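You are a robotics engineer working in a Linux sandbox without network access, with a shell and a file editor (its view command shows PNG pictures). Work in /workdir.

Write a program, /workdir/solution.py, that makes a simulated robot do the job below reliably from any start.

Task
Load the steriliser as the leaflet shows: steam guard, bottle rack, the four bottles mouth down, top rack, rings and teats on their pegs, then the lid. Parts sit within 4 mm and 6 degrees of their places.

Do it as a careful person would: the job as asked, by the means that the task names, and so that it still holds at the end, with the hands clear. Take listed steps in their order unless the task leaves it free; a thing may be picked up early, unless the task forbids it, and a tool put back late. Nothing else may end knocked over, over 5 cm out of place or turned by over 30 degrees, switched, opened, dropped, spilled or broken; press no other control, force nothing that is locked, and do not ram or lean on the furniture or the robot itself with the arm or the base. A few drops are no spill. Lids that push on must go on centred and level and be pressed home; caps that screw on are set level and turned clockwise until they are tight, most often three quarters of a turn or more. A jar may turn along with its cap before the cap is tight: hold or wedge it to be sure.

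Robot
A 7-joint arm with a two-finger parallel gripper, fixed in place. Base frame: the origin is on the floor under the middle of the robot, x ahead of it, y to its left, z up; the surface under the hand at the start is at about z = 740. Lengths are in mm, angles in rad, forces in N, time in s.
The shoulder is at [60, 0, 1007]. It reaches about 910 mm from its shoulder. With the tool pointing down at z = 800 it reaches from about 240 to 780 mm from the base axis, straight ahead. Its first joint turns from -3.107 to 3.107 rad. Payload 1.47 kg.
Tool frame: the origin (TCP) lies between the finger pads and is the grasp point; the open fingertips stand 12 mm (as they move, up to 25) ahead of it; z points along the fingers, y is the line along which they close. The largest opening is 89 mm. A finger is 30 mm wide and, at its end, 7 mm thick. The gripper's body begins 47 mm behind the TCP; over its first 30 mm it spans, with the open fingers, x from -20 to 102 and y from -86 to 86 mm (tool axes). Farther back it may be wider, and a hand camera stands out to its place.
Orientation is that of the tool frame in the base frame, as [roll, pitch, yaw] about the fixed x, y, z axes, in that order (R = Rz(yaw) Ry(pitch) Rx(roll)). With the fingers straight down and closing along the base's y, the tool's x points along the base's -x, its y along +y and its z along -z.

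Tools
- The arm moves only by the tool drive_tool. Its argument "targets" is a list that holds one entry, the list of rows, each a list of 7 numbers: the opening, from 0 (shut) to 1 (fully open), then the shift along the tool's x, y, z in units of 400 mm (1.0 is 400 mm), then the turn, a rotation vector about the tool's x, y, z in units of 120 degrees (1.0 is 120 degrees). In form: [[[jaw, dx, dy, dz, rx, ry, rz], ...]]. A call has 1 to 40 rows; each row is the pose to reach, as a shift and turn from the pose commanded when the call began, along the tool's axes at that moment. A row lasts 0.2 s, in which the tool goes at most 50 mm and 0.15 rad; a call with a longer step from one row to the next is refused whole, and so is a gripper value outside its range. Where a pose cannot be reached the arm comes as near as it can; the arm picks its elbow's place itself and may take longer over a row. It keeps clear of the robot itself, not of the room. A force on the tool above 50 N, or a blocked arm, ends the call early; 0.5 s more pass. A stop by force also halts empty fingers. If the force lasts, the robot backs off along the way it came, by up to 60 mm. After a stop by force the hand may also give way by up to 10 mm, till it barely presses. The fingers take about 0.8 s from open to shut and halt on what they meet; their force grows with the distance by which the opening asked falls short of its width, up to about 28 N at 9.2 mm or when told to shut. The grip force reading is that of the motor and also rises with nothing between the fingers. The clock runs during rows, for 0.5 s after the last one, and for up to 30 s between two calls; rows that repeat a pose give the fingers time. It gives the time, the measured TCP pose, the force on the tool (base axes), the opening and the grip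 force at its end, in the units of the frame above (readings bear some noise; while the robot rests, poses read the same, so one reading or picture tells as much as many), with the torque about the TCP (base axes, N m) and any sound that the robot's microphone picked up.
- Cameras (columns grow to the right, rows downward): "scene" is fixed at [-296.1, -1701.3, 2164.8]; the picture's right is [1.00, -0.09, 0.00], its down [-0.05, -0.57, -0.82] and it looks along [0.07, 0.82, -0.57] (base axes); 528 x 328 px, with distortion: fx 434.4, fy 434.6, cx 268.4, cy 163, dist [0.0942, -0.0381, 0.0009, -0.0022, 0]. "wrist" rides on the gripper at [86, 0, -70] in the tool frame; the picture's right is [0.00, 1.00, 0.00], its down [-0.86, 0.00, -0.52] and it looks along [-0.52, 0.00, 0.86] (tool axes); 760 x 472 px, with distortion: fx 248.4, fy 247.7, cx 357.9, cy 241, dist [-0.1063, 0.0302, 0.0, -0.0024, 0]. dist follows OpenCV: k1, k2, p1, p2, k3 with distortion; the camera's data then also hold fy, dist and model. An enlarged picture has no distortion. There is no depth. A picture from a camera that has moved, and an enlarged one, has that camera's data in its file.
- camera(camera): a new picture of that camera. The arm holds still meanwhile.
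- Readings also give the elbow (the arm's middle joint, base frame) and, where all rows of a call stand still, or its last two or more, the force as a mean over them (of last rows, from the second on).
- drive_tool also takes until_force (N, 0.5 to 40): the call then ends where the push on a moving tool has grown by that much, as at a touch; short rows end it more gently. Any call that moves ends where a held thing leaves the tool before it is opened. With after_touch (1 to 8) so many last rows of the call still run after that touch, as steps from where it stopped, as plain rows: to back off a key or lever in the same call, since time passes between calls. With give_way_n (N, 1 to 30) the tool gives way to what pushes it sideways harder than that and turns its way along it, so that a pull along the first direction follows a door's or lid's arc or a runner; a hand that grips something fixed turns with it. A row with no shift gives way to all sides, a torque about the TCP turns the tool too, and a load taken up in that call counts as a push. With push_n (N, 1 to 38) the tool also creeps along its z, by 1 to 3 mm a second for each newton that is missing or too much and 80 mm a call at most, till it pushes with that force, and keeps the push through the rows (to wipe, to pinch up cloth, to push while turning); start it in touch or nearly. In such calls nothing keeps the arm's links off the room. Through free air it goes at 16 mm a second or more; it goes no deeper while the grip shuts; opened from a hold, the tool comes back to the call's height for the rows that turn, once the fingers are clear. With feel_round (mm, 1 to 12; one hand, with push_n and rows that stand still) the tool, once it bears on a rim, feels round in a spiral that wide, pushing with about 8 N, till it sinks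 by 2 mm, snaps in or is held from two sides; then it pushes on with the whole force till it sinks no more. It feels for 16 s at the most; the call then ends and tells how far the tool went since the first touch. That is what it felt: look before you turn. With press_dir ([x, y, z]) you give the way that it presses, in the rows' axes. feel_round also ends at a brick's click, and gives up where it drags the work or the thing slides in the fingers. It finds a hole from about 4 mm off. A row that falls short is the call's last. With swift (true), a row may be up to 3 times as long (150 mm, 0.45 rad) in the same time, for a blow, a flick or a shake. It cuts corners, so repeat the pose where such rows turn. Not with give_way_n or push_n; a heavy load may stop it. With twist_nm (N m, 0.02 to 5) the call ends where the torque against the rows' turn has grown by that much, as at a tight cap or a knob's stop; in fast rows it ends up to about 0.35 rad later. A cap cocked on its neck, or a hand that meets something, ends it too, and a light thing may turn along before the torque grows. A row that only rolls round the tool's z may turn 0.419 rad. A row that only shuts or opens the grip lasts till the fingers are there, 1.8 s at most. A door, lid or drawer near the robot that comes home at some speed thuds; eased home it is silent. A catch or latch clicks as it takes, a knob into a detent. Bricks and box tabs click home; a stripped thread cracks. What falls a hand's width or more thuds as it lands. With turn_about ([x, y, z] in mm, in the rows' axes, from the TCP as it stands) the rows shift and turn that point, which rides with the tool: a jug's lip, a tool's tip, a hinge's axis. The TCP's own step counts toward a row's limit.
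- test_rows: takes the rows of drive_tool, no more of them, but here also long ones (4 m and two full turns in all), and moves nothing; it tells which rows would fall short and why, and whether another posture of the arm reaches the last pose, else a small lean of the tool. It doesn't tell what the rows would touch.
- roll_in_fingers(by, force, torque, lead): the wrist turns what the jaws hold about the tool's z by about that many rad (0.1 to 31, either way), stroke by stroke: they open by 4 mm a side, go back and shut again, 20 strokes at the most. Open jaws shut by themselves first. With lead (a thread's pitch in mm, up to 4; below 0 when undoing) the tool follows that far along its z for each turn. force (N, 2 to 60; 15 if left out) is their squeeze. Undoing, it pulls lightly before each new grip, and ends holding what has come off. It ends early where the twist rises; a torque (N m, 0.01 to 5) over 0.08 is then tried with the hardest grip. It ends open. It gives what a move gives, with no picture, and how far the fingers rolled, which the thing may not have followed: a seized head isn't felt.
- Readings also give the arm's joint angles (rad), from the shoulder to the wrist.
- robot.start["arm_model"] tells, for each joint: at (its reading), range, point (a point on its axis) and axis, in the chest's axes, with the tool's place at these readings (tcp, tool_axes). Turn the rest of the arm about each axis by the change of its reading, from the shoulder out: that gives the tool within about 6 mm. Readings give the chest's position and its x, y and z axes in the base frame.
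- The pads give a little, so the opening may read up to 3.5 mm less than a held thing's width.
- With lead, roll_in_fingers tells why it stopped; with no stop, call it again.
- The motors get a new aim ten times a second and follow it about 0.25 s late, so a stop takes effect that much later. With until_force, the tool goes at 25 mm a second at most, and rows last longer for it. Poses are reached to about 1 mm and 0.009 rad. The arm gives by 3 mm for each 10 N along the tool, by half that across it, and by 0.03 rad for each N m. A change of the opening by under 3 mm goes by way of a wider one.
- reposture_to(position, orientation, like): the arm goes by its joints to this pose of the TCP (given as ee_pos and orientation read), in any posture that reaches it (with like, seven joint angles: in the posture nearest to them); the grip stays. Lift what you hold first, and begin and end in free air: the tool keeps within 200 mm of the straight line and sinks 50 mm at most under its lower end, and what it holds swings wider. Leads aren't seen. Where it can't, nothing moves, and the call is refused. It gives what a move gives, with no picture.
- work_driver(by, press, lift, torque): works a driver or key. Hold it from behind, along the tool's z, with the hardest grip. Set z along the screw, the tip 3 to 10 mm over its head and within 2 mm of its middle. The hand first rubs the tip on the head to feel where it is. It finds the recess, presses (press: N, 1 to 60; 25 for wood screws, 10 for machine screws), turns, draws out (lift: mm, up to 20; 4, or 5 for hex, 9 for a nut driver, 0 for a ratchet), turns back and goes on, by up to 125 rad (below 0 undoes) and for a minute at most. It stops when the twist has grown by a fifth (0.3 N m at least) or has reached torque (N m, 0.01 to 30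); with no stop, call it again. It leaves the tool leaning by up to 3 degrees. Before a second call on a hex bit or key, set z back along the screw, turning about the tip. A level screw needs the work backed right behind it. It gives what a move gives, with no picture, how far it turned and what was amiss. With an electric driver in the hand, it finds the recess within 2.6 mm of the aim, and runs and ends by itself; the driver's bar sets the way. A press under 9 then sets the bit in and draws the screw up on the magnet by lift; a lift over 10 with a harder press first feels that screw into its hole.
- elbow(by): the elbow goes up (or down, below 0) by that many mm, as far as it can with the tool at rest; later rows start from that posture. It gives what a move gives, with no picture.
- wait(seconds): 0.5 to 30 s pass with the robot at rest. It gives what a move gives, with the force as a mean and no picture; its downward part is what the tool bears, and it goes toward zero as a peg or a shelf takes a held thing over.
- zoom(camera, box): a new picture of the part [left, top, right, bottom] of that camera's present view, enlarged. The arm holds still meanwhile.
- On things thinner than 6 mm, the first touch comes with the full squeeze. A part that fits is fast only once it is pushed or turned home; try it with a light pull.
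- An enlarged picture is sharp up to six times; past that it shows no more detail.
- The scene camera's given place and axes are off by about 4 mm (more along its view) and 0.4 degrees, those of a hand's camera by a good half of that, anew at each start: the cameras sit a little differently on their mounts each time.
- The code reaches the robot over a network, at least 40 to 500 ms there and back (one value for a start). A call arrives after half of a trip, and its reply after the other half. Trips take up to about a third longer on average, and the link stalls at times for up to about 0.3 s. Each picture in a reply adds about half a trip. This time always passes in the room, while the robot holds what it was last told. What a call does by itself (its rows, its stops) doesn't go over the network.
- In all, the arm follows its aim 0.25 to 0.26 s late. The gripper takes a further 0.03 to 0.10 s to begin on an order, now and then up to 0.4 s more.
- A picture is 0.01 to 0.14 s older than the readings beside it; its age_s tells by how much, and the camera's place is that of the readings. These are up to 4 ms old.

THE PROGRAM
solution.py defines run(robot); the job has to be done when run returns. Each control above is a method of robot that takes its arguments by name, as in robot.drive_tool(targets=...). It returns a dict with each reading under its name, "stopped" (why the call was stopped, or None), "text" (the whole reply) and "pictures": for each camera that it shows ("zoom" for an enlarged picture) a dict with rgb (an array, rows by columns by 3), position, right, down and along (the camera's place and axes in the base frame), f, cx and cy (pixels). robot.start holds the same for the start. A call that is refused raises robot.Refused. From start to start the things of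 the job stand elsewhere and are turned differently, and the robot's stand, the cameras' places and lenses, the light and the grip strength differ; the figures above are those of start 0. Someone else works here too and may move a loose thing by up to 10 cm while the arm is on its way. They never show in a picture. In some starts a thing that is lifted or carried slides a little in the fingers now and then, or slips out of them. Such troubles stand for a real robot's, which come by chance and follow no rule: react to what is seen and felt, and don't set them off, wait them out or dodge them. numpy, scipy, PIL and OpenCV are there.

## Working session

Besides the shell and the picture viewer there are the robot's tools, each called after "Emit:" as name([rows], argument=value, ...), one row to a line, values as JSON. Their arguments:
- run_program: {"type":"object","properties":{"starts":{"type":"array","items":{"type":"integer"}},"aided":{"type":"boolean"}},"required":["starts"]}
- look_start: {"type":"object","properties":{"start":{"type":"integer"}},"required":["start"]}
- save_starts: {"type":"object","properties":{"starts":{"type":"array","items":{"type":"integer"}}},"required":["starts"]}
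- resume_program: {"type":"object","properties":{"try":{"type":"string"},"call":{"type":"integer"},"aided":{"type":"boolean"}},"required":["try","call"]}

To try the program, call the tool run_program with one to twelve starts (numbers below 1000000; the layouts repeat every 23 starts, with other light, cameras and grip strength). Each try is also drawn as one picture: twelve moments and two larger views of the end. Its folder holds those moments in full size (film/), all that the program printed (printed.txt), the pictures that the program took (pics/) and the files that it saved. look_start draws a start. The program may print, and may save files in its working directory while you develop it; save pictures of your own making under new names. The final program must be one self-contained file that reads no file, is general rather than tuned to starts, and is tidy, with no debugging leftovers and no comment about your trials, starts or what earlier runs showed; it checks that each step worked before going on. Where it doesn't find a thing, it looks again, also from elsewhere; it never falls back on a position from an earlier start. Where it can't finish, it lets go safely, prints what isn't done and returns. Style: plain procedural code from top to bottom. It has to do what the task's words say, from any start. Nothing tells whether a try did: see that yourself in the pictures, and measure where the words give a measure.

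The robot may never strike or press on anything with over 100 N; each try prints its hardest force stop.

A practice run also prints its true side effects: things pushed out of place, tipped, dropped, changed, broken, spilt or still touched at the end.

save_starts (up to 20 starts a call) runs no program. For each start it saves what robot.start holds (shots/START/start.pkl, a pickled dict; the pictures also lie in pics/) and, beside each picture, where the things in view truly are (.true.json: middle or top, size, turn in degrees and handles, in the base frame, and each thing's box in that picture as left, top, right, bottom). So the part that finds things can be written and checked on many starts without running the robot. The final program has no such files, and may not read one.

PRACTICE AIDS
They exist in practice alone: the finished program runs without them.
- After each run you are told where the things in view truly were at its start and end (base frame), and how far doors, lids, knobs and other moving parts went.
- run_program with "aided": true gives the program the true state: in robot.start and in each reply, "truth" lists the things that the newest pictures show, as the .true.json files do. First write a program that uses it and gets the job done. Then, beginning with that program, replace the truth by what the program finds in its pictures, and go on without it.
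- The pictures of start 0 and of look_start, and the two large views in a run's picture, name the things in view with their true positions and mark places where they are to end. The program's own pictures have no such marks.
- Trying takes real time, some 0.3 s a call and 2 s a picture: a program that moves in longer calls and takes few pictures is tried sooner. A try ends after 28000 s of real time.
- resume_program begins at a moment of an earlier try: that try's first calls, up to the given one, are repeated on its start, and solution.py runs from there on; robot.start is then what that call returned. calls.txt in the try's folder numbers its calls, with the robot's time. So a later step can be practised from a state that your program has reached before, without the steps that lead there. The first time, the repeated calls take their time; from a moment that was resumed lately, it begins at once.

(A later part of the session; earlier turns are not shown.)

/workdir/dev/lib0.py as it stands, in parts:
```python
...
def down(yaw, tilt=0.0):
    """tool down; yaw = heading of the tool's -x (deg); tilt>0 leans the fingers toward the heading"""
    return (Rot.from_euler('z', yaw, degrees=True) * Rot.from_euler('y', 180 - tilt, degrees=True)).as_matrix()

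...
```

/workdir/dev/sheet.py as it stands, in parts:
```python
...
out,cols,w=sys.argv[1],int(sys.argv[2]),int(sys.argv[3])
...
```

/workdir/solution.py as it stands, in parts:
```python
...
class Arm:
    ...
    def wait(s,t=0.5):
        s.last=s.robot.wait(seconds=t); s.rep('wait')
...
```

```bash
cd /workdir; cat dev/dims.py; cat dev/cal0.py; cat dev/sheet.py; tail -50 solution.py; ls runs
```

```text
import sys; sys.path.insert(0,'dev')
from cal0 import *
A=np.linspace(0,2*np.pi,48,endpoint=False)
def circ(r,z,x=0,y=0): return np.c_[x+r*np.cos(A),y+r*np.sin(A),np.full(48,z)]
def rsq(h,r,z):
    t=np.linspace(0,np.pi/2,7); q=np.c_[h-r+r*np.cos(t),h-r+r*np.sin(t)]
    return np.vstack([np.c_[q@np.array([[np.cos(k*np.pi/2),np.sin(k*np.pi/2)],[-np.sin(k*np.pi/2),np.cos(k*np.pi/2)]]),np.full(7,z)] for k in range(4)])
def box(hx,hy,z,x=0,y=0): return np.array([[x+a*hx,y+b*hy,z] for a,b in((1,1),(-1,1),(-1,-1),(1,-1))],float)
def lathe(prof,x=0,y=0): return np.vstack([circ(r,z,x,y) for r,z in prof])
def fitdims(pics,fn,d0,fixed=(),he=None,rngs=(8,5,3,2,2),thr=3,draw=None,union=False,chan=None):
    d=dict(d0); keys=[k for k in d if k not in fixed]
    def world(d): return [place(P,np.array([d['x'],d['y'],d['z'],d['yaw']])) for P in fn(d)]
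    def HE(d): return np.array([d['h%d'%i] for i in range(6)]) if 'h0' in d else he
    for rng in rngs:
        obs=[]; W=world(d)
        for pic in pics:
            im=gaussian_filter(pic['rgb'].astype(float),(0.7,0.7,0))
            if chan is not None: im=chan(im)[...,None]
            S=[]; base=0; hulls=[]
            for P in W:
                uv=pr(pic,HE(d),P); h=cv2.convexHull(uv.astype(np.float32),returnPoints=False).ravel(); hulls.append(uv[h])
                for a,b in zip(h,np.roll(h,-1)):
                    L=np.linalg.norm(uv[b]-uv[a])
                    if L<0.5: continue
                    n=max(1,int(L/5)); t=(uv[b]-uv[a])/L
                    for f in (np.arange(n)+.5)/n: S.append((base+a,base+b,f,t[1],-t[0]))
                base+=len(P)
            S=np.array(S); a=S[:,0].astype(int); b=S[:,1].astype(int); f=S[:,2:3]; nn=S[:,3:]
            X=np.vstack(W); uv=pr(pic,HE(d),X[a]*(1-f)+X[b]*f)
            s=np.arange(-rng-1,rng+1.01,.25); q=uv[:,None]+s[None,:,None]*nn[:,None]
            v=np.stack([map_coordinates(im[...,c],[q[...,1],q[...,0]],order=1,mode='nearest') for c in range(im.shape[2])],-1)
            g=np.linalg.norm(v[:,8:]-v[:,:-8],axis=2); k=g.argmax(1)
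            ok=(g.max(1)>thr)&(k>0)&(k<g.shape[1]-1)&(uv>3).all(1)&(uv<[756,468]).all(1)
            if union:
                o=uv+.7*nn
                for H in hulls: ok&=np.array([cv2.pointPolygonTest(H.astype(np.float32),tuple(map(float,p)),False)<0 for p in o])
            obs.append((pic,a[ok],b[ok],f[ok],(uv+s[4:-4][k][:,None]*nn)[ok],nn[ok],uv[ok]))
        x0=np.array([d0[k] for k in keys],float)
        def res(x):
            e=dict(d,**dict(zip(keys,x))); X=np.vstack(world(e))
            return np.concatenate([((pr(pic,HE(e),X[a]*(1-f)+X[b]*f)-q)*nn).sum(1) for pic,a,b,f,q,nn,_ in obs]+[(x-x0)*0.1])
        s=least_squares(res,[d[k] for k in keys],loss='cauchy',f_scale=max(.4,rng/5),x_scale='jac',max_nfev=15); d.update(zip(keys,s.x))
    print({k:round(float(v),2) for k,v in d.items()},'med',np.median(np.abs(s.fun)).round(2))
    ims=[]
    for pic,a,b,f,q,nn,uv in obs:
        im=np.clip(pic['rgb'][:472,:,::-1]*1.3,0,255).astype(np.uint8).copy()
        for p in uv: cv2.circle(im,(int(p[0]*8),int(p[1]*8)),6,(0,0,255),-1,cv2.LINE_AA,3)
        ims.append(im)
    return d,ims
def sheet(ims,name,cols=2):
    ims=list(ims)
    while len(ims)%cols: ims.append(ims[0]*0)
    cv2.imwrite(name,np.vstack([np.hstack(ims[i:i+cols]) for i in range(0,len(ims),cols)]))
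def slots(d): return [box(d['sw'],d['sl'],d['t'],i*d['px'],j*d['py']) for i in range(-7,8) for j in range(-3,4)]
import sys; sys.path.insert(0,'dev')
from lib1 import *
from scipy.optimize import least_squares
from scipy.ndimage import map_coordinates, gaussian_filter
out=pickle.load(open('runs/006_start0/out.pkl','rb'))
def cam(pic,he):
    C=np.column_stack([pic['right'],pic['down'],pic['along']]); u,_,v=np.linalg.svd(C); C=u@v
    return pic['position']+C@he[:3], C@cv2.Rodrigues(np.radians(he[3:6]))[0]
def pr(pic,he,P):
    c,C=cam(pic,he); d=(P-c)@C
    return d[...,:2]/d[...,2:]*pic['f']*(1+(he[6] if len(he)>6 else 0))+[pic['cx'],pic['cy']]
def place(P,x):
    return P@Rot.from_euler('z',x[3],degrees=True).as_matrix().T+x[:3]
def model(d):
    h,r,w=d; P=[];T=[];kind=[]
    for k in range(4):
        R=Rot.from_euler('z',90*k,degrees=True).as_matrix()
        for t in np.linspace(-1,1,30): P.append(R@[h,t*66,0]); T.append(R@[1,0,0]); kind.append(0)
        for t in np.linspace(0.2,1.37,8): n=np.array([np.cos(t),np.sin(t),0]); P.append(R@([h-r,h-r,0]+r*n)); T.append(R@n); kind.append(1)
    for t in np.linspace(0,2*np.pi,60,endpoint=False): n=np.array([np.cos(t),np.sin(t),0]); P.append(w*n); T.append(-n); kind.append(2)
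    return np.array(P),np.array(T),np.array(kind)
if __name__=='__main__':
  for free_f in (0,1):
    names=['base0','base1','base2','base3','base4','base5']
    x=np.r_[np.zeros(7),518,214,790,-86,88,18,30.5]
    for rng in (14,8,4,2,2):
        obs=[]
        for n in names:
            pic=out[n]; g=gaussian_filter(pic['rgb'].astype(float)[:,:,2],0.7)
            P,N,kind=model(x[11:]); uv=pr(pic,x[:7],place(P,x[7:11])); T=np.cross(N,[0,0,1])
            t=pr(pic,x[:7],place(P+.1*T,x[7:11]))-uv; nn=np.c_[t[:,1],-t[:,0]]; nn/=np.linalg.norm(nn,axis=1)[:,None]
            nn*=np.sign(((pr(pic,x[:7],place(P+.1*N,x[7:11]))-uv)*nn).sum(1))[:,None]
            s=np.arange(-rng-1,rng+1.01,.25); q=uv[:,None]+s[None,:,None]*nn[:,None]
            v=map_coordinates(g,[q[...,1],q[...,0]],order=3,mode='nearest'); d=-(v[:,8:]-v[:,:-8]); k=d.argmax(1); ok=(d.max(1)>20)&(k>0)&(k<d.shape[1]-1)
            obs.append((pic,ok,uv+s[4:-4][k][:,None]*nn,nn))
        def res(x):
            P=place(model(x[11:])[0],x[7:11])
            return np.concatenate([((pr(pic,x[:7],P)-q)*nn).sum(1)[ok] for pic,ok,q,nn in obs]+[[x[6]*(1 if free_f else 1e5),(x[11]-88)*100]])
        s=least_squares(res,x,loss="soft_l1",f_scale=max(.3,rng/6),x_scale='jac'); x=s.x
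    print(x[:7]*[1,1,1,1,1,1,100],x[7:],np.median(np.abs(s.fun)),np.std(s.fun))
    P=place(model(x[11:])[0],x[7:11])
    for pic,ok,q,nn in obs:
        r=((pr(pic,x[:7],P)-q)*nn).sum(1); A=np.c_[nn,np.ones(len(nn))][ok&(abs(r)<1.5)]
        print(ok.sum(),np.median(np.abs(r[ok])).round(2),np.linalg.lstsq(A,r[ok&(abs(r)<1.5)],rcond=None)[0],pic['f'],pic['age_s'])
    if not free_f: np.save('dev/he0.npy',x[:6])
import cv2,numpy as np,sys
# usage: sheet.py out cols width files...
out,cols,w=sys.argv[1],int(sys.argv[2]),int(sys.argv[3])
ims=[]
for f in sys.argv[4:]:
    rot=f.endswith('@'); f=f.rstrip('@')
    im=cv2.imread(f)
    if rot: im=cv2.rotate(im,1)
    h=int(w*0.63); s=min(w/im.shape[1],h/im.shape[0])
    im=cv2.resize(im,None,fx=s,fy=s,interpolation=cv2.INTER_AREA if s<1 else cv2.INTER_CUBIC)
    c=np.zeros((h,w,3),np.uint8); c[:im.shape[0],:im.shape[1]]=im[:h,:w]
    cv2.putText(c,f.split('/')[-1][:-4],(4,16),0,0.5,(0,255,255),1); ims.append(c)
while len(ims)%cols: ims.append(np.zeros_like(ims[0]))
cv2.imwrite(out,np.vstack([np.hstack(ims[i:i+cols]) for i in range(0,len(ims),cols)]))
        d = R0.T @ (p - p0)
        w = Rot.from_matrix(R0.T @ R).as_rotvec()
        n = max(1, int(math.ceil(max(np.linalg.norm(d) / step, np.linalg.norm(w) / astep))))
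        n = min(n, 40-hold)
        rows = [[s.jaw, *(d * (i + 1) / n / 400), *(w * (i + 1) / n / (2 * np.pi / 3))] for i in range(n)]
        rows += [rows[-1]] * hold
        s.last = s.robot.drive_tool(targets=[[[float(v) for v in r] for r in rows]], **kw)
        s.cmd=(p,R); s.rep('go')
        return s.last
    def rep(s,tag):
        p,R=pose_of(s.last); r=s.last
        print(tag, r['time_s'], s.cmd[0], 'err', p-s.cmd[0], np.degrees(Rot.from_matrix(R@s.cmd[1].T).as_rotvec()), 'q', np.array(r['joint angles']), 'F', r['wrist_force'], r['moment'], 'op', r['opening'], r['gripper_force'], r['stopped'] or '')
    def jump(s,p,R):
        p=np.array(p,float); q=ik(s.m,p,R)
        s.last=s.robot.reposture_to(position=p.tolist(),orientation=Rot.from_matrix(R).as_euler('xyz').tolist(),like=q.tolist())
        s.cmd=(p,R); s.rep('jump')
    def wait(s,t=0.5):
        s.last=s.robot.wait(seconds=t); s.rep('wait')
    def shot(s,name, box=None):
        r = s.robot.camera(camera='wrist') if box is None else s.robot.zoom(camera='wrist', box=[int(v) for v in box])
        pic = list(r['pictures'].values())[0]
        pic['reading']={k:v for k,v in s.last.items() if k!='pictures'}; pic['truth']=r.get('truth')
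        cv2.imwrite(name + '.png', pic['rgb'][:, :, ::-1]); s.out[name] = pic
        return pic
    def at(s,name, P, size):
        p,R=pose_of(s.last)
        pic=dict(position=p+R@[86,0,-70.5],right=R[:,1],down=R@[-0.856,0,-0.517],along=R@[-0.517,0,0.856],f=248.4,cx=357.9,cy=241,dist=[-0.1063,0.0302,0,-0.0024,0])
        u, v = proj(pic, P); h = size / 2 * 248 / ((np.array(P) - pic['position']) @ pic['along'])
        h = min(max(h, 40),235)
        u = min(max(u, h*1.6), 760-h*1.6); v = min(max(v, h), 472-h)
        return s.shot(name, [u - 1.6*h, v - h, u + 1.6*h, v + h])
    def save(s): pickle.dump(s.out, open('out.pkl', 'wb'))
MODEL = b"\x80\x04\x95b\x03\x00\x00\x00\x00\x00\x00}\x94(\x8c\x02at\x94]\x94(G?\xe6\xbc\x94pd\xec\xeaG\xbf\xc9\xfb?\xa6\xde\xfczG?\xa7\x0e,\x12\xad\x81\xaeG?\xfe\x114\x04\xeaJ\x8cG?\x82:)\xc7y\xa6\xb5G?\xf7h)I\xa5e\x80G\xc0\x03\x1b\x9bf\xf93]e\x8c\x05range\x94]\x94(]\x94(G\xc0\x08oD\x91)\x88\x90G@\x08oD\x91)\x88\x90e]\x94(G\xc0\x002V\xff\xc1\x15\xdfG@\x00y\xd5\xe4\xa3\x83'e]\x94(G\xc0\x08oD\x91)\x88\x90G@\x08oD\x91)\x88\x90e]\x94(G\xbf\xaa\xce\xee\x0f<\xb3\xe5G@\tE\xbc\x01\xa3n/e]\x94(G\xc0\x08oD\x91)\x88\x90G@\x08oD\x91)\x88\x90e]\x94(G\xbf\xfa\x87i\xec,\xe4eG@\x08\xda\x80If{_e]\x94(G\xc0\x08oD\x91)\x88\x90G@\x08oD\x91)\x88\x90ee\x8c\x05point\x94]\x94(]\x94(G@N\x00\x00\x00\x00\x00\x00G\x00\x00\x00\x00\x00\x00\x00\x00G\x00\x00\x00\x00\x00\x00\x00\x00e]\x94(G@N\x00\x00\x00\x00\x00\x00G\x00\x00\x00\x00\x00\x00\x00\x00G\x00\x00\x00\x00\x00\x00\x00\x00e]\x94(G@.ffffffG\xc0C@\x00\x00\x00\x00\x00G@q\xf0\x00\x00\x00\x00\x00e]\x94(G@JL\xcc\xcc\xcc\xcc\xcdG\xc0\t\x99\x99\x99\x99\x99\x9aG@r\x99\x99\x99\x99\x99\x9ae]\x94(G@s(\x00\x00\x00\x00\x00G@m\x80\x00\x00\x00\x00\x00G@u(\x00\x00\x00\x00\x00e]\x94(G@s(\x00\x00\x00\x00\x00G@m\x80\x00\x00\x00\x00\x00G@u(\x00\x00\x00\x00\x00e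]\x94(G@v\xa0\x00\x00\x00\x00\x00G@r\x01\x99\x99\x99\x99\x9aG@n6fffffee\x8c\x04axis\x94]\x94(]\x94(G\x00\x00\x00\x00\x00\x00\x00\x00G\x00\x00\x00\x00\x00\x00\x00\x00G?\xf0\x00\x00\x00\x00\x00\x00e]\x94(G\xbf\xe4\xde\xd2\x88\xcep;G?\xe8A\x897K\xc6\xa8G\x00\x00\x00\x00\x00\x00\x00\x00e]\x94(G\xbf\xc3\x8e\xf3Mj\x16\x1eG\xbf\xc0\xd1\xb7\x17X\xe2\x19G?\xefX\x10bM\xd2\xf2e]\x94(G\xbf\xe5\xeb\x85\x1e\xb8Q\xecG?\xe7O\xdf;dZ\x1dG\xbf\x82\xa3\x05S&\x17\xc2e]\x94(G?\xe74\x04\xeaJ\x8c\x15G?\xe5\xc6\xa7\xef\x9d\xb2-G\xbf\xbb\x02\x0cI\xba^5e]\x94(G\xbf\xe5\xe6\x9a\xd4,<\x9fG?\xe7T\xc9\x85\xf0oiG\xbf*6\xe2\xeb\x1cC-e]\x94(G?[\xdaQ\x19\xce\x07_G?UL\x98_\x06\xf6\x94G\xbf\xf0\x00\x00\x00\x00\x00\x00ee\x8c\x06slides\x94]\x94(\x89\x89\x89\x89\x89\x89\x89e\x8c\x03tcp\x94]\x94(G@v\xa4\xcc\xcc\xcc\xcc\xcdG@r\x04\xcc\xcc\xcc\xcc\xcdG@V\xf9\x99\x99\x99\x99\x9ae\x8c\ttool_axes\x94]\x94(]\x94(G\xbf\xf0\x00\x00\x00\x00\x00\x00G\xbfC\xa9*0U2aG\xbf[\xdaQ\x19\xce\x07_e]\x94(G\xbfC\xa9*0U2aG?\xf0\x00\x00\x00\x00\x00\x00G?UL\x98_\x06\xf6\x94e]\x94(G?[\xdaQ\x19\xce\x07_G?UL\x98_\x06\xf6\x94G\xbf\xf0\x00\x00\x00\x00\x00\x00eeu."

def run(robot):
    a = Arm(robot); a.rep=lambda t:None
    pol=lambda az_,r,z: np.array([60+r*np.cos(np.radians(az_)),r*np.sin(np.radians(az_)),z])
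    p,R=pose_of(a.last); a.go([p[0],p[1],1130])
    a.jump(pol(-30,430,1150), ori(-30,27))
    for i,az_ in enumerate((-30,0,30,60,85)):
        if i: a.go(pol(az_,430,1150), ori(az_,27))
        a.wait(); a.shot('ov%d'%i,[0,0,760,472])
    T={(t['name'],tuple(t['centre'])):t for o in a.out.values() for t in o['truth']}
    for t in robot.start['truth']: T[(t['name'],tuple(t['centre']))]=t
    B=np.array([t['centre'] for t in T.values() if t['name']=='steriliser base'][-1],float); B[2]=790
    for i,(dpsi,th,dist) in enumerate(((0,31,380),(75,20,270),(-75,20,270),(0,0,250),(0,55,280))):
        R=ori(az(B)+dpsi,th); p=B-dist*(R@[-0.517,0,0.856])-R@[86,0,-70.5]
        if ik(a.m,p,R) is None: print('no',i); continue
        a.go(p,R); a.wait(); a.at('base%d'%i,B,260)
    a.save()
003_start0
004_start0
005_start0
006_start0
007_start0
007_start1
007_start10
007_start11
007_start2
007_start3
007_start4
007_start5
007_start6
007_start7
007_start8
007_start9
```

```bash
cd /workdir; ls runs/007_start1; python3 dev/sheet.py view/a.png 2 760 runs/007_start1/ov{0,1,2,3}.png runs/007_start1/base{0,1}.png; python3 -c "
import pickle
o=pickle.load(open('runs/007_start1/out.pkl','rb'))
for t in o['ov1']['truth']: print(t)
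print(o['ov1'].keys())
"
```

```text
base0.png
base1.png
base2.png
base3.png
base4.png
calls.txt
film
film.png
out.pkl
ov0.png
ov1.png
ov2.png
ov3.png
ov4.png
pics
printed.txt
solution.py
{'name': 'steriliser base', 'centre': [660.0, 161.0, 769.0], 'size': [176.0, 176.0, 59.0], 'yaw': 100.0, 'tilt': 0, 'foot_top_z': [740.0, 799.0]}
{'name': 'steam guard', 'centre': [608.0, 364.0, 753.0], 'size': [61.0, 61.0, 19.0], 'yaw': 86.0, 'tilt': 0, 'foot_top_z': [744.0, 763.0]}
{'name': 'bottle rack', 'centre': [468.0, 387.0, 817.0], 'size': [150.0, 150.0, 146.0], 'yaw': -90.0, 'tilt': 0, 'foot_top_z': [744.0, 890.0]}
{'name': 'top rack', 'centre': [468.0, 563.0, 761.0], 'size': [150.0, 150.0, 34.0], 'yaw': -90.0, 'tilt': 0, 'foot_top_z': [744.0, 778.0]}
{'name': 'steriliser lid', 'centre': [653.0, 550.0, 848.0], 'size': [172.0, 172.0, 208.0], 'yaw': -90.0, 'tilt': 0, 'foot_top_z': [744.0, 952.0]}
{'name': 'washed bottle', 'centre': [410.0, 101.0, 796.0], 'size': [52.0, 50.0, 112.0], 'yaw': -25.0, 'tilt': 0, 'foot_top_z': [740.0, 852.0]}
{'name': 'washed ring', 'centre': [393.0, 189.0, 750.0], 'size': [49.0, 48.0, 21.0], 'yaw': -35.0, 'tilt': 0, 'foot_top_z': [740.0, 761.0]}
{'name': 'washed teat', 'centre': [575.0, -121.0, 762.0], 'size': [30.0, 29.0, 36.0], 'yaw': -22.0, 'tilt': 0, 'foot_top_z': [744.0, 779.0]}
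{'name': 'washed bottle', 'centre': [385.0, -5.0, 796.0], 'size': [52.0, 50.0, 112.0], 'yaw': -16.0, 'tilt': 0, 'foot_top_z': [740.0, 852.0]}
{'name': 'washed ring', 'centre': [482.0, -89.0, 754.0], 'size': [49.0, 48.0, 21.0], 'yaw': -130.0, 'tilt': 0, 'foot_top_z': [744.0, 765.0]}
{'name': 'washed teat', 'centre': [726.0, -193.0, 758.0], 'size': [30.0, 29.0, 36.0], 'yaw': -24.0, 'tilt': 0, 'foot_top_z': [740.0, 775.0]}
{'name': 'washed bottle', 'centre': [382.0, -274.0, 796.0], 'size': [52.0, 50.0, 112.0], 'yaw': -63.0, 'tilt': 0, 'foot_top_z': [740.0, 852.0]}
{'name': 'washed ring', 'centre': [751.0, -64.0, 750.0], 'size': [49.0, 48.0, 21.0], 'yaw': -67.0, 'tilt': 0, 'foot_top_z': [740.0, 761.0]}
{'name': 'washed teat', 'centre': [797.0, -268.0, 758.0], 'size': [30.0, 29.0, 36.0], 'yaw': 83.0, 'tilt': 0, 'foot_top_z': [740.0, 775.0]}
{'name': 'washed bottle', 'centre': [601.0, -350.0, 796.0], 'size': [52.0, 50.0, 112.0], 'yaw': 112.0, 'tilt': 0, 'foot_top_z': [740.0, 852.0]}
{'name': 'washed ring', 'centre': [484.0, -367.0, 750.0], 'size': [49.0, 48.0, 21.0], 'yaw': -145.0, 'tilt': 0, 'foot_top_z': [740.0, 761.0]}
dict_keys(['position', 'right', 'down', 'along', 'f', 'cx', 'cy', 'age_s', 'rgb', 'reading', 'truth'])
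```

View /workdir/view/a.png

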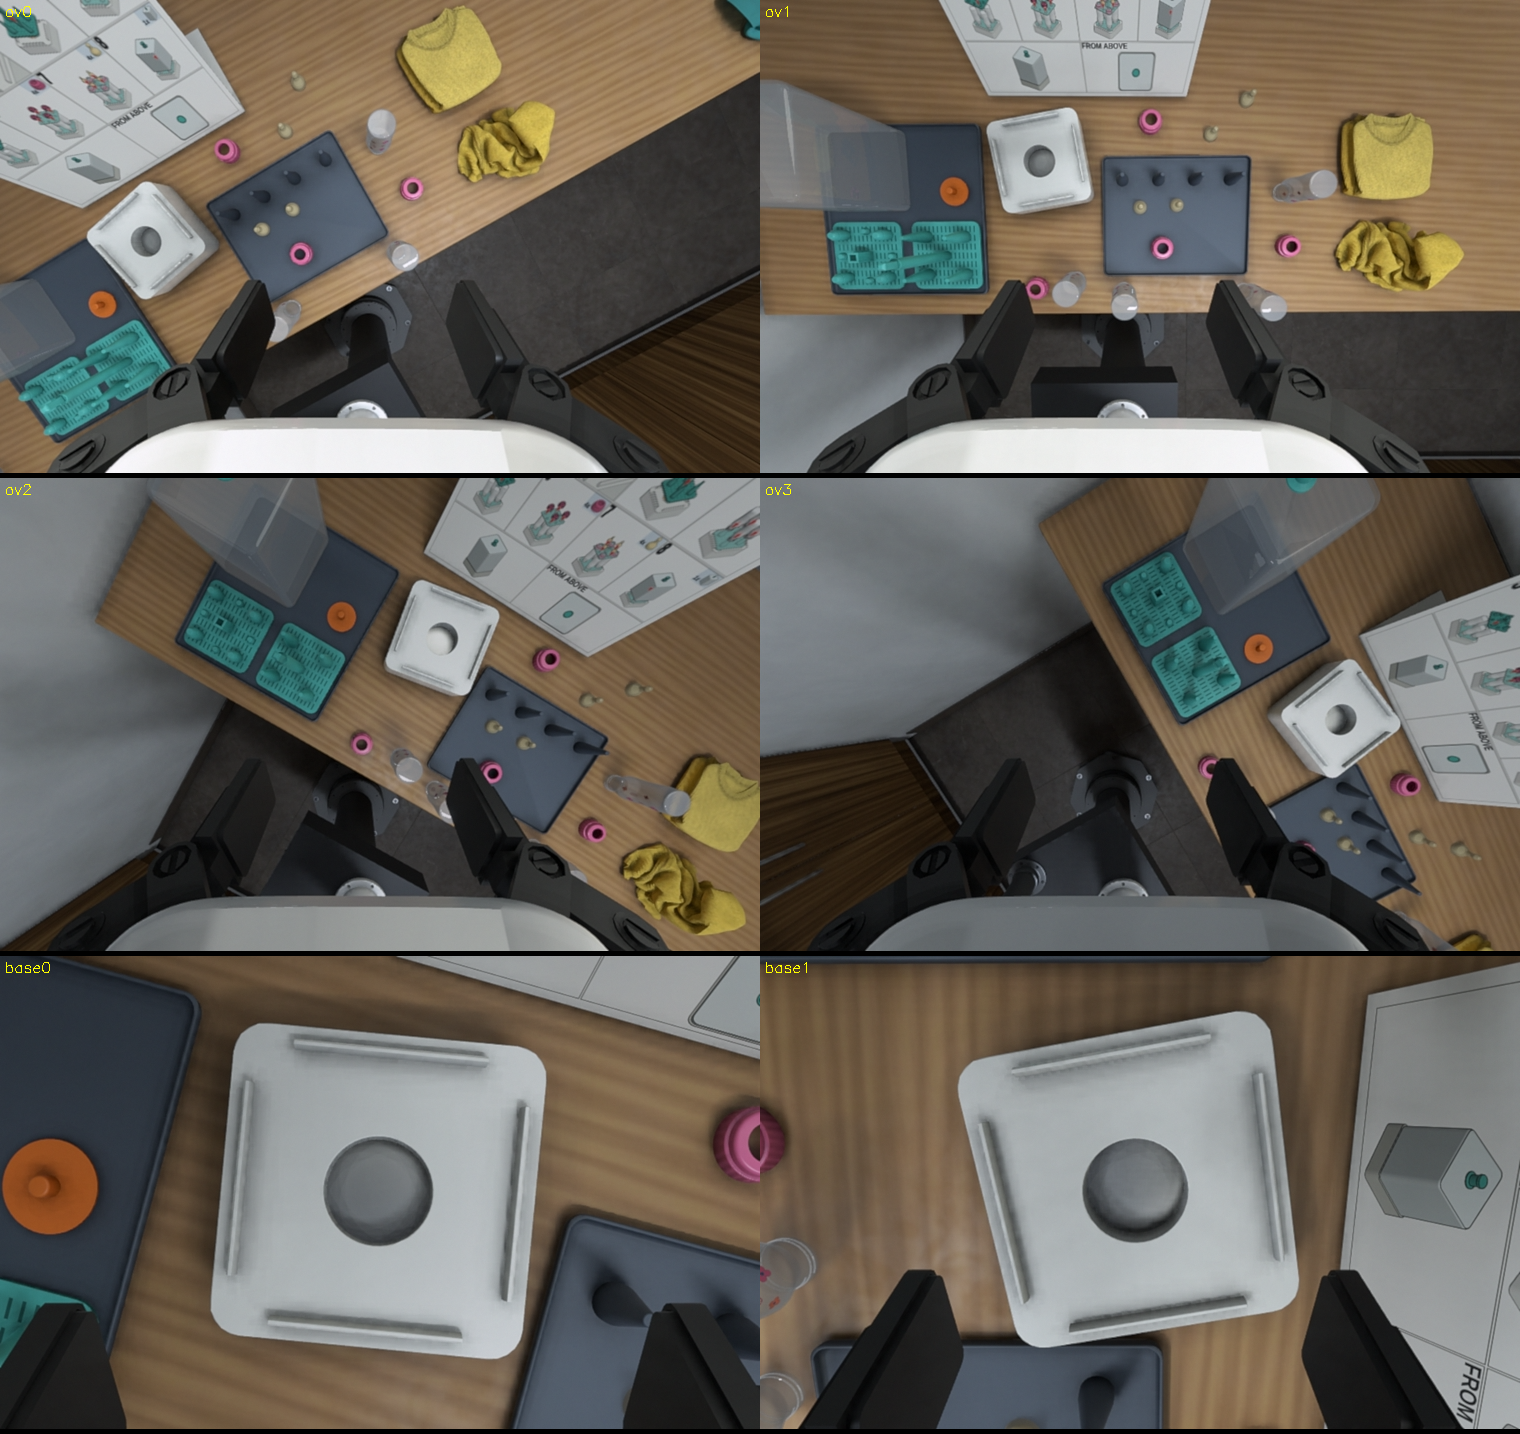

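```bash
cd /workdir; mkdir -p src; cat > src/a_geo.py <<'EOF'
"""Load the bottle steriliser: guard, bottle rack, bottles, top rack, rings, teats, lid.

Lengths are in mm and angles in degrees. A pose is a 4 x 4 matrix in the base frame. The frame
of a part lies in the middle of its foot, with z up as the part is loaded. `job` is the dict that
holds the robot, its last reading, the camera's calibration and what is known of each thing.
"""
import cv2
import numpy as np
from scipy.spatial.transform import Rotation

# ---------------------------------------------------------------- poses and shapes


def shift(x=0.0, y=0.0, z=0.0):
    pose = np.eye(4)
    pose[:3, 3] = x, y, z
    return pose


def turn(x=0.0, y=0.0, z=0.0):
    """The pose that turns by a rotation vector."""
    pose = np.eye(4)
    pose[:3, :3] = cv2.Rodrigues(np.radians([x, y, z]))[0]
    return pose


def turn_of(pose):
    return Rotation.from_matrix(pose[:3, :3]).as_rotvec(degrees=True)


def carry(pose, points):
    return np.asarray(points) @ pose[:3, :3].T + pose[:3, 3]


def yaw_of(pose):
    return np.degrees(np.arctan2(pose[1, 0], pose[0, 0]))


def tilt_of(pose):
    return np.degrees(np.arccos(np.clip(pose[2, 2], -1, 1)))


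def wrap(angle, period=360.0):
    return (angle + period / 2) % period - period / 2


def gap(a, b):
    """The level distance between two poses."""
    return np.linalg.norm(a[:2, 3] - b[:2, 3])


def circle(radius, z, x=0.0, y=0.0):
    angles = np.linspace(0, 2 * np.pi, 48, endpoint=False)
    return np.c_[x + radius * np.cos(angles), y + radius * np.sin(angles), np.full(48, z)]


def square(half, corner, z):
    arc = circle(corner, z, half - corner, half - corner)[:13:2]
    return np.vstack([carry(turn(z=angle), arc) for angle in (0, 90, 180, 270)])


def lathe(*profile, x=0.0, y=0.0):
    return np.vstack([circle(radius, z, x, y) for radius, z in profile])


def block(half, corner, *heights):
    return np.vstack([square(half, corner, z) for z in heights])


def fourfold(piece):
    return [carry(turn(z=angle), piece) for angle in (0, 90, 180, 270)]


# Each kind of thing as a list of convex pieces.
SHAPE = {
    'base': [block(90, 18, 0, 50)],
    'guard': [lathe((30.3, 1.5), (30.3, 4.5)), lathe((7, 4.5), (7, 19))],
    'rack': [block(75, 16, 0, 5), lathe((10.5, 5), (10.5, 122)), block(6, 0.1, 122, 143.5),
             *fourfold(lathe((13.5, 5), (4, 65), x=42, y=42))],
    'bottle': [lathe((17.5, 0), (18.5, 5), (18.5, 12), (17.5, 17)),
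               lathe((17.5, 17), (25, 34), (23.5, 65)),
               lathe((23.5, 65), (25, 100), (24.5, 109), (22, 112))],
    'top rack': [block(75, 16, 0, 4), block(11, 0.1, 4, 34),
                 *fourfold(lathe((11.5, 4), (11.5, 23), (6, 31), x=47, y=47)),
                 *fourfold(lathe((8, 4), (8, 7.5), (5, 11), x=55))],
    'ring': [lathe((24.2, 0), (24.2, 12.6)), lathe((21, 12.6), (21, 18.7), (19, 21))],
    'teat': [lathe((14.7, 0), (14.5, 7), (12.5, 12), (5.7, 18.5)),
             lathe((5, 18.5), (6.2, 30), (4.3, 34.5), (2, 36))],
    'lid': [block(85.8, 13, 0, 177.5), lathe((20, 178.5), (20, 180)),
            lathe((13, 180), (13, 200)), lathe((16, 203), (16, 208.5))],
}
HEIGHT = {kind: np.vstack(pieces)[:, 2].max() for kind, pieces in SHAPE.items()}
SQUARE = ('base', 'rack', 'top rack', 'lid')

# Where each kind goes: the thing that bears it, its seats in that thing's frame, and how far
# above its seat it first meets something.
SEATS = {
    'guard': ('base', [shift(z=28)], 22),
    'rack': ('base', [shift(z=50)], 9),
    'bottle': ('rack', [turn(z=a) @ shift(42, 42, 5) for a in (0, 90, 180, 270)], 60),
    'top rack': ('rack', [shift(z=122)], 24),
    'ring': ('top rack', [turn(z=a) @ shift(47, 47, 4) for a in (0, 90, 180, 270)], 27),
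    'teat': ('top rack', [turn(z=a) @ shift(55, 0, 4) for a in (0, 90, 180, 270)], 7),
    'lid': ('base', [shift(z=50)], 162),
}

# How each kind is gripped: its width there, the lowest height of the pads, the height up to
# which they bear, and the opening with which the fingers come.
GRIP = {
    'guard': (14, 6.5, 19, 44),
    'rack': (12, 123.5, 143, 44),
    'bottle': (50, 86, 110, 80),
    'top rack': (22, 9, 34, 52),
    'ring': (48.4, 2.5, 13, 72),
    'teat': (12.4, 21, 35, 44),
    'lid': (32, 187, 208, 66),
}

TABLE = 740.0
WIDEST = 88.8
FINGERS_DOWN = turn(x=180)
CAMERA = np.array([[0, -0.856, -0.517, 86], [1, 0, 0, 0], [0, -0.517, 0.856, -70.5], [0, 0, 0, 1]])


def lead(opening):
    """How far the fingertips stand ahead of the TCP."""
    return np.sqrt(55 ** 2 - (opening / 2 - 9) ** 2) - 30


def attitude(heading, lean):
    """The hand with its camera toward `heading` and its fingers leaning that way from plumb."""
    return turn(z=heading) @ turn(y=-lean) @ FINGERS_DOWN


def box_points(low, high, spacing):
    axes = [np.linspace(a, b, int(abs(b - a) / spacing) + 2) for a, b in zip(low, high)]
    grid = np.stack(np.meshgrid(*axes), -1).reshape(-1, 3)
    return grid[((grid == low) | (grid == high)).any(1)]


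def hand_points(opening):
    """Points on the skin of the fingers and, with some room to spare, of the gripper's body."""
    inner, tip = opening / 2, lead(opening)
    finger = np.vstack([box_points((-14.5, inner, tip - 10), (14.5, inner + 7, tip), 5),
                        box_points((-14.5, inner, tip - 34), (14.5, inner + 12, tip - 10), 6),
                        box_points((-17, inner, -47), (17, inner + 34, tip - 34), 8)])
    return np.vstack([finger, finger * [1, -1, 1],
                      box_points((-24, -inner - 44, -77), (24, inner + 44, -43), 9),
                      box_points((24, -55, -110), (106, 55, -41), 9),
                      box_points((-42, -70, -190), (42, 70, -74), 12)])


EOF
cat > src/b_move.py <<'EOF'
# ---------------------------------------------------------------- the arm


def arm_chain(job, angles):
    """The tool's pose, and a point on each joint's axis with that axis, at these joint angles."""
    model, pose, points, axes = job['arm'], job['chest'], [], []
    for point, axis, change in zip(model['point'], model['axis'], angles - np.array(model['at'])):
        points.append(carry(pose, point))
        axes.append(pose[:3, :3] @ axis)
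        step = turn(*np.degrees(change) * np.array(axis))
        step[:3, 3] = point - step[:3, :3] @ point
        pose = pose @ step
    tool = shift(*model['tcp'])
    tool[:3, :3] = np.array(model['tool_axes']).T
    return pose @ tool, np.array(points), np.array(axes)


def bearing(job, pose):
    """The direction in which a pose lies from the shoulder, and how far out."""
    x, y = pose[:2, 3] - job['shoulder'][:2]
    return np.degrees(np.arctan2(y, x)), np.hypot(x, y)


def solve_arm(job, pose):
    """Joint angles for a pose, with the elbow up and not stretched; None where there are none."""
    direction = bearing(job, pose)[0]
    angles = np.radians([direction, 23, 0, 80, 0, 70, wrap(direction - yaw_of(pose))])
    low, high = np.array(job['arm']['range']).T + [[0.1], [-0.1]]
    low[3], free = 0.72, [0, 1, 3, 4, 5, 6]
    for _ in range(25):
        tool, points, axes = arm_chain(job, angles)
        miss = np.r_[pose[:3, 3] - tool[:3, 3], 300 * np.radians(turn_of(pose @ tool.T))]
        if np.abs(miss).max() < 1:
            return angles
        slope = np.vstack([np.cross(axes, tool[:3, 3] - points).T, 300 * axes.T])[:, free]
        step = np.linalg.solve(slope.T @ slope + 100 * np.eye(6), slope.T @ miss)
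        angles[free] += step * min(1, 0.4 / np.abs(step).max())
        angles = np.clip(angles, low, high)
    return None


def tool_pose(job):
    pose = shift(*job['reading']['ee_pos'])
    pose[:3, :3] = Rotation.from_euler('xyz', job['reading']['orientation']).as_matrix()
    return pose


def blend(a, b, share):
    pose = a @ turn(*share * turn_of(np.linalg.inv(a) @ b))
    pose[:3, 3] = a[:3, 3] + share * (b[:3, 3] - a[:3, 3])
    return pose


def follow(job, poses, step=40.0, **options):
    """Drive through the poses by `step` mm a row; gives why it stopped early, or None."""
    poses = [tool_pose(job), *poses]
    lengths = [max(np.linalg.norm(b[:3, 3] - a[:3, 3]) / step,
                   np.linalg.norm(turn_of(np.linalg.inv(a) @ b)) / 7, 1e-6)
               for a, b in zip(poses, poses[1:])]
    marks = np.r_[0, np.cumsum(lengths)]
    shares = np.interp(np.linspace(0, marks[-1], int(marks[-1]) + 2)[1:], marks, range(len(poses)))
    stops = []
    for share in shares:
        index = min(int(share), len(poses) - 2)
        stops.append(blend(poses[index], poses[index + 1], share - index))
    for first in range(0, len(stops), 40):
        back = np.linalg.inv(tool_pose(job))
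        rows = [[job['jaw'] / WIDEST, *(back @ stop)[:3, 3] / 400, *turn_of(back @ stop) / 120]
                for stop in stops[first:first + 40]]
        job['reading'] = job['robot'].drive_tool(targets=[np.array(rows).tolist()], **options)
        if job['reading']['stopped']:
            return job['reading']['stopped']
    return None


def set_jaw(job, opening):
    job['jaw'] = float(np.clip(opening, 0, WIDEST))
    job['reading'] = job['robot'].drive_tool(targets=[[[job['jaw'] / WIDEST] + [0.0] * 6]])


def rest(job):
    job['reading'] = job['robot'].wait(seconds=0.5)


def settle(job, goal, point=(0, 0, 0), within=0.5):
    """Work the joints' play out until this point of the tool is over its place at `goal`."""
    for _ in range(5):
        miss = carry(goal, point) - carry(tool_pose(job), point)
        if np.linalg.norm(miss * [1, 1, 0.5]) < within:
            return
        if follow(job, [shift(*miss) @ tool_pose(job)]):
            return


# ---------------------------------------------------------------- room to move

CELL = 2.0
CORNER = np.array([-200.0, -800.0])
CELLS = (900, 650)


def cells_of(points):
    """The map's column and row under each point."""
    cells = np.round((np.asarray(points)[..., :2] - CORNER) / CELL).astype(np.int32)
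    return np.clip(cells, 0, [CELLS[1] - 1, CELLS[0] - 1])


def disc(radius):
    span = np.arange(-int(radius / CELL), int(radius / CELL) + 1) * CELL
    return (np.hypot(span, span[:, None]) <= radius).astype(np.uint8)


def relief(job, leave_out=()):
    """The height of the counter and of all that stands on it, as a map."""
    heights = job['ground'].copy()
    for thing in job['things']:
        if thing is job['held'] or any(thing is other for other in leave_out):
            continue
        for piece in SHAPE[thing['kind']]:
            points = carry(thing['pose'], piece)
            cover = cv2.fillConvexPoly(np.zeros(CELLS, np.uint8), cv2.convexHull(cells_of(points)), 1)
            np.maximum(heights, points[:, 2].max(), out=heights, where=cover > 0)
    return heights


def sunk(heights, points):
    """How deep the deepest point lies under the map; below zero where all are above it."""
    cells = cells_of(points)
    return (heights[cells[:, 1], cells[:, 0]] - points[:, 2]).max()


def arm_is_free(job, heights, pose):
    """Whether the pose is in reach with the forearm and wrist well above the map."""
    angles = solve_arm(job, pose)
    if angles is None:
        return False
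    joints = arm_chain(job, angles)[1]
    spine = np.vstack([np.linspace(joints[3], joints[5], 14),
                       np.linspace(joints[5], carry(pose, (0, 0, -260)), 4),
                       np.linspace(carry(pose, (0, 0, -260)), carry(pose, (0, 0, -180)), 4)])
    skin = np.vstack([circle(60, -25)[::4], circle(35, -60)[::6], [[0, 0, -65]]])
    return sunk(heights, (spine[:, None] + skin).reshape(-1, 3)) < 0


def moving_points(job):
    """Points on the hand and on what it holds, in the tool frame."""
    if job['held'] is None:
        return hand_points(job['jaw'])
    kind = job['held']['kind']
    points = np.vstack(SHAPE[kind])
    body = box_points(points.min(0), points.max(0), 12)
    if kind not in SQUARE:
        body = body[np.hypot(body[:, 0], body[:, 1]) < points[:, 0].max()]
    elif kind != 'lid':
        body = body[body[:, 2] < 5]
    return np.vstack([hand_points(GRIP[kind][0]), carry(job['grip'], np.vstack([points, body]))])


def route(job, goal):
    """Poses from here to `goal`: up, round the shoulder above whatever is in the way, and down."""
    start, ends = tool_pose(job), []
    for pose in (start, goal):
        direction, out = bearing(job, pose)
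        angles = Rotation.from_matrix((turn(z=-direction) @ pose @ FINGERS_DOWN)[:3, :3])
        ends.append([direction, out, pose[2, 3], *angles.as_euler('ZYX', degrees=True)])
    count = int(max(gap(start, goal) / 15, abs(ends[1][3] - ends[0][3]) / 6)) + 2
    heights, points, poses = cv2.dilate(relief(job), disc(22)), moving_points(job), []
    for direction, out, z, *angles in np.linspace(*ends, count):
        pose = shift(out, 0, z)
        pose[:3, :3] = Rotation.from_euler('ZYX', angles, degrees=True).as_matrix()
        poses.append(shift(*job['shoulder'][:2]) @ turn(z=direction) @ pose @ FINGERS_DOWN)
    needed = np.array([pose[2, 3] + max(0, sunk(heights, carry(pose, points)) + 22) for pose in poses])
    needed = np.maximum(needed, np.maximum(np.roll(needed, 1), np.roll(needed, -1)) * 0)
    arch = np.minimum(np.maximum.accumulate(needed), np.maximum.accumulate(needed[::-1])[::-1])
    arch = np.max([arch, np.r_[arch[1:], 0], np.r_[0, arch[:-1]]], axis=0)
    return [shift(z=z - pose[2, 3]) @ pose for z, pose in zip(arch, poses)] + [goal]


def travel(job, goal):
    return follow(job, route(job, goal), 30.0 if job['held'] else 45.0)


# ---------------------------------------------------------------- choosing a grip

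MARGINS = (14, 10, 7, 4, 2)


def grips(kind):
    """The ways to hold an upright part, each as its cost and the tool's pose in the part's frame."""
    width, lowest, highest, _ = GRIP[kind]
    for lean in (0, 10, 20) if kind == 'guard' else (0, 10, 20, 30, 40):
        slope = np.sin(np.radians(lean))
        back = (highest - lowest) / 2 * slope
        pose = shift(z=lowest + (14.5 - back) * slope) @ attitude(0, lean) @ shift(back, 0, -lead(width))
        for heading in (0, 30, 60) if kind == 'lid' else (0,):
            yield (lean / 20) ** 2 + (heading > 0), turn(z=heading) @ pose


def best_stance(job, maps, kind, place, hold, openings, rise):
    """The cheapest tool pose that holds a part at `place`, turned in any way that looks the same.

    The hand needs room there at these openings, and the arm has to reach `rise` higher.
    """
    points, choices = np.vstack([hand_points(opening) for opening in openings]), []
    for angle in range(0, 360, 90 if kind in SQUARE else 15):
        pose = place @ turn(z=angle) @ hold
        twist = abs(wrap(yaw_of(pose) - bearing(job, pose)[0]))
        room = next((m for m in MARGINS if sunk(maps[m], carry(pose, points)) < 0), 0)
        if room and twist < 125:
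            choices.append(((twist / 70) ** 2 + 30 / room, pose))
    for cost, pose in sorted(choices, key=lambda choice: choice[0]):
        if arm_is_free(job, maps[MARGINS[0]], pose) and solve_arm(job, shift(z=rise) @ pose) is not None:
            return cost, pose
    return np.inf, None


def widened(heights):
    return {margin: cv2.dilate(heights, disc(margin)) for margin in MARGINS}


def seat_maps(job, thing):
    """The maps for setting a part down; the fingers follow the guard into the base's well."""
    inside = [one(job, 'base')] if thing['kind'] == 'guard' else []
    return widened(relief(job, [thing] + inside))


def seat_stance(job, maps, kind, seat, hold):
    width = GRIP[kind][0]
    return best_stance(job, maps, kind, seat, hold, (width, width + 10), SEATS[kind][2] + 30)


def plan_pick(job, thing, seat):
    """The tool pose that takes the part so that it can also be set on its seat, or None."""
    kind, best = thing['kind'], (np.inf, None)
    here, there = widened(relief(job, [thing])), seat_maps(job, thing)
    for cost, hold in sorted(grips(kind), key=lambda grip: grip[0]):
        if cost + 60 / MARGINS[0] > best[0]:
            break
        taking, pose = best_stance(job, here, kind, thing['pose'], hold, (GRIP[kind][0], GRIP[kind][3]), 150)
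        if pose is not None:
            cost += taking + seat_stance(job, there, kind, seat, hold)[0]
            best = min(best, (cost, pose), key=lambda choice: choice[0])
    return best[1]


def one(job, kind):
    return next((thing for thing in job['things'] if thing['kind'] == kind), None)


EOF
cat > src/t_aided.py <<'EOF'
import pickle, time
np.set_printoptions(precision=1, suppress=True, linewidth=200)
NAMES={'steriliser base':'base','steam guard':'guard','bottle rack':'rack','top rack':'top rack','steriliser lid':'lid','washed bottle':'bottle','washed ring':'ring','washed teat':'teat'}
LOG=[]; META=[]
def log(*a): LOG.append(' '.join(str(x) for x in a))
def truth_things(tr):
    out=[]
    for t in tr or []:
        if t['name'] in NAMES:
            k=NAMES[t['name']]; c=t['centre']
            out.append(dict(kind=k,pose=shift(c[0],c[1],t['foot_top_z'][0])@turn(z=t['yaw']),tilt=t['tilt'],centre=np.array(c)))
    return out
def snap(job,tag,pts=None):
    box=[0,0,760,472]
    if pts is not None:
        d=carry(np.linalg.inv(tool_pose(job)@CAMERA),pts); xy=d[:,:2]/np.maximum(d[:,2:],20); r2=np.minimum((xy**2).sum(1),3)[:,None]
        uv=xy*(1-0.1063*r2+0.0302*r2*r2)*248+[357.9,241]; lo=np.clip(uv.min(0),0,[760,472]); hi=np.clip(uv.max(0),0,[760,472])
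        h=min(236,max((hi-lo)[0]/1.61,(hi-lo)[1])/2*1.15+16); h=max(h,40); c=np.clip((lo+hi)/2,[h*1.61,h],[760-h*1.61,472-h]); box=[int(c[0]-h*1.61),int(c[1]-h),int(c[0]+h*1.61),int(c[1]+h)]
    r=job['robot'].zoom(camera='wrist',box=box); pic=dict(r['pictures']['zoom']); rgb=pic.pop('rgb')
    cv2.imwrite('p%03d_%s.png'%(len(META),tag.replace(' ','')),rgb[:,:,::-1])
    META.append(dict(tag=tag,pic=pic,tool=tool_pose(job),opening=job['reading']['opening'],truth=r.get('truth'),grip=job['grip'] if job['held'] else None))
    return truth_things(r.get('truth'))
def update(job,thing,tt):
    c=[t for t in tt if t['kind']==thing['kind']]
    if not c: log('  unseen',thing['kind']); return None
    t=min(c,key=lambda t:gap(t['pose'],thing['pose']))
    if gap(t['pose'],thing['pose'])>120: log('  unseen',thing['kind']); return None
    if gap(t['pose'],thing['pose'])>4: log('  MOVED',thing['kind'],thing['pose'][:3,3],t['pose'][:3,3],'tool',tool_pose(job)[:3,3])
    thing['pose']=t['pose']; return t
def body(thing,pose=None): return carry(thing['pose'] if pose is None else pose,np.vstack(SHAPE[thing['kind']]))
def inhand(job,tag):
    th=job['held']; P=tool_pose(job)@job['grip']; tt=snap(job,tag+' '+th['kind'],body(th,P))
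    c=carry(P,(0,0,HEIGHT[th['kind']]/2)); cs=[t for t in tt if t['kind']==th['kind']]
    if cs:
        t=min(cs,key=lambda t:np.linalg.norm(t['centre']-c)); log('  ',tag,'d',t['centre']-c,'tilt',t['tilt'],'dyaw %.1f'%wrap(yaw_of(t['pose'])-yaw_of(P)),'op',job['reading']['opening'],job['reading']['gripper_force'],job['reading']['wrist_force'])
    return tt
def run(robot):
    try: run2(robot)
    finally:
        open('log.txt','w').write('\n'.join(LOG)+'\n'); pickle.dump(META,open('meta.pkl','wb'))
def run2(robot):
    s=robot.start; chest=shift(*s['chest position']); chest[:3,:3]=np.array(s['chest axes']).T
    job=dict(robot=robot,reading=s,arm=s['arm_model'],chest=chest,shoulder=carry(chest,s['arm_model']['point'][0]),jaw=WIDEST,held=None,grip=None,things=[],ground=np.full(CELLS,TABLE,np.float32))
    P=tool_pose(job); follow(job,[shift(z=1130-P[2,3])@P])
    view=lambda a: shift(*job['shoulder'][:2])@turn(z=a)@shift(430,0,1150)@attitude(0,27)
    g=view(-30); job['reading']=robot.reposture_to(position=g[:3,3].tolist(),orientation=Rotation.from_matrix(g[:3,:3]).as_euler('xyz').tolist(),like=solve_arm(job,g).tolist())
    for a in (-30,0,30,60,85):
        if a!=-30: travel(job,view(a))
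        rest(job)
        for t in snap(job,'ov'):
            if not any(o['kind']==t['kind'] and gap(o['pose'],t['pose'])<10 for o in job['things']): job['things'].append(t)
    B=one(job,'base')
    for dpsi,th,dist in ((0,31,380),(75,20,270),(-75,20,270),(0,0,250),(0,45,280)):
        g=shift(*B['pose'][:2,3],790)@attitude(bearing(job,B['pose'])[0]+dpsi,th)@shift(*-CAMERA[:3,3]-dist*CAMERA[:3,2])
        if solve_arm(job,g) is None: continue
        travel(job,g); rest(job); update(job,B,snap(job,'cal',body(B)))
    for kind,(on,seats,entry) in SEATS.items():
        todo=[t for t in job['things'] if t['kind']==kind]; S=one(job,on)
        for th,seat in zip(todo,seats):
            for attempt in range(3):
                t0=time.time(); T=plan_pick(job,th,S['pose']@seat)
                if T is None: log('NO PLAN',kind); break
                log(kind,'at',th['pose'][:3,3],'r %.0f twist %.0f lean %.0f plan %.1fs t=%.0f'%(bearing(job,T)[1],wrap(yaw_of(T)-bearing(job,T)[0]),180-tilt_of(T),time.time()-t0,job['reading']['time_s']))
                w,lo,hi,op=GRIP[kind]; job['jaw']=WIDEST
                st=travel(job,shift(z=HEIGHT[kind]-lo+45)@T)
                if st: log('  STOP travel',st)
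                rest(job); old=th['pose']; t=update(job,th,snap(job,'hover '+kind,body(th)))
                if t is not None and t['tilt']>5: log('  TILTED',t['tilt'],t['centre']); break
                if gap(old,th['pose'])>3: continue
                job['jaw']=op; U=shift(z=HEIGHT[kind]-lo+6)@T; follow(job,[U]); settle(job,U)
                st=follow(job,[T],4,until_force=4)
                if st: log('  STOP down',st)
                settle(job,T); update(job,th,snap(job,'around '+kind,body(th)))
                if gap(old,th['pose'])>3: follow(job,[U]); continue
                set_jaw(job,0); rest(job); job['held']=th; job['grip']=np.linalg.inv(tool_pose(job))@th['pose']
                inhand(job,'shut')
                st=follow(job,[shift(z=25)@tool_pose(job)],10)
                goal=seat_stance(job,seat_maps(job,th),kind,S['pose']@seat,np.linalg.inv(job['grip']))[1]
                if not st:
                    inhand(job,'lifted')
                    st=travel(job,shift(z=entry+30)@goal)
                if st:
                    log('  STOP carry',st,'tool',tool_pose(job)[:3,3],'from',th['pose'][:3,3],'t',job['reading']['time_s']); rest(job); inhand(job,'lost'); job['held']=None
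                    job['jaw']=WIDEST; follow(job,[shift(z=60)@tool_pose(job)]); rest(job); t=update(job,th,snap(job,'lost'))
                    if t: log('  lies',t['centre'],t['tilt'])
                    continue
                rest(job); inhand(job,'above'); update(job,S,snap(job,'wide '+kind))
                goal=seat_stance(job,seat_maps(job,th),kind,S['pose']@seat,np.linalg.inv(job['grip']))[1]
                U=shift(z=entry+4)@goal; follow(job,[U],15); settle(job,U,job['grip'][:3,3],0.4)
                e1=carry(tool_pose(job),job['grip'][:3,3])-carry(U,job['grip'][:3,3])
                st=follow(job,[shift(z=8)@goal],4,until_force=4) if entry>12 else None
                if not st: st=follow(job,[shift(z=-3)@goal],1.5,until_force=4)
                log('  e1',e1,'seat',carry(tool_pose(job),job['grip'][:3,3])-carry(goal,job['grip'][:3,3]),job['reading']['wrist_force'],(st or '')[:30])
                inhand(job,'seated')
                th['pose']=tool_pose(job)@job['grip']; set_jaw(job,w+9); job['held']=None
                st=follow(job,[shift(z=HEIGHT[kind]-lo+15)@tool_pose(job)],10)
                job['jaw']=WIDEST; follow(job,[shift(z=50)@tool_pose(job)]); rest(job)
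                tt=snap(job,'after '+kind,np.vstack([body(th),body(S)])); t=update(job,th,tt); update(job,S,tt)
                if t: log('  placed',(np.linalg.inv(S['pose']@seat)@th['pose'])[:3,3],'tilt',t['tilt'],'yaw %.0f'%wrap(yaw_of(th['pose'])-yaw_of(S['pose']),90),st or '')
                break
EOF
cat src/a_geo.py src/b_move.py src/t_aided.py > solution.py; python3 -c "
import pickle
s=pickle.load(open('shots/0/start.pkl','rb')); print([k for k in s])
import solution"
```

```text
['stopped', 'text', 'time_s', 'ee_pos', 'orientation', 'wrist_force', 'moment', 'opening', 'gripper_force', 'joint angles', 'elbow', 'chest position', 'chest axes', 'pictures', 'arm_model']
```

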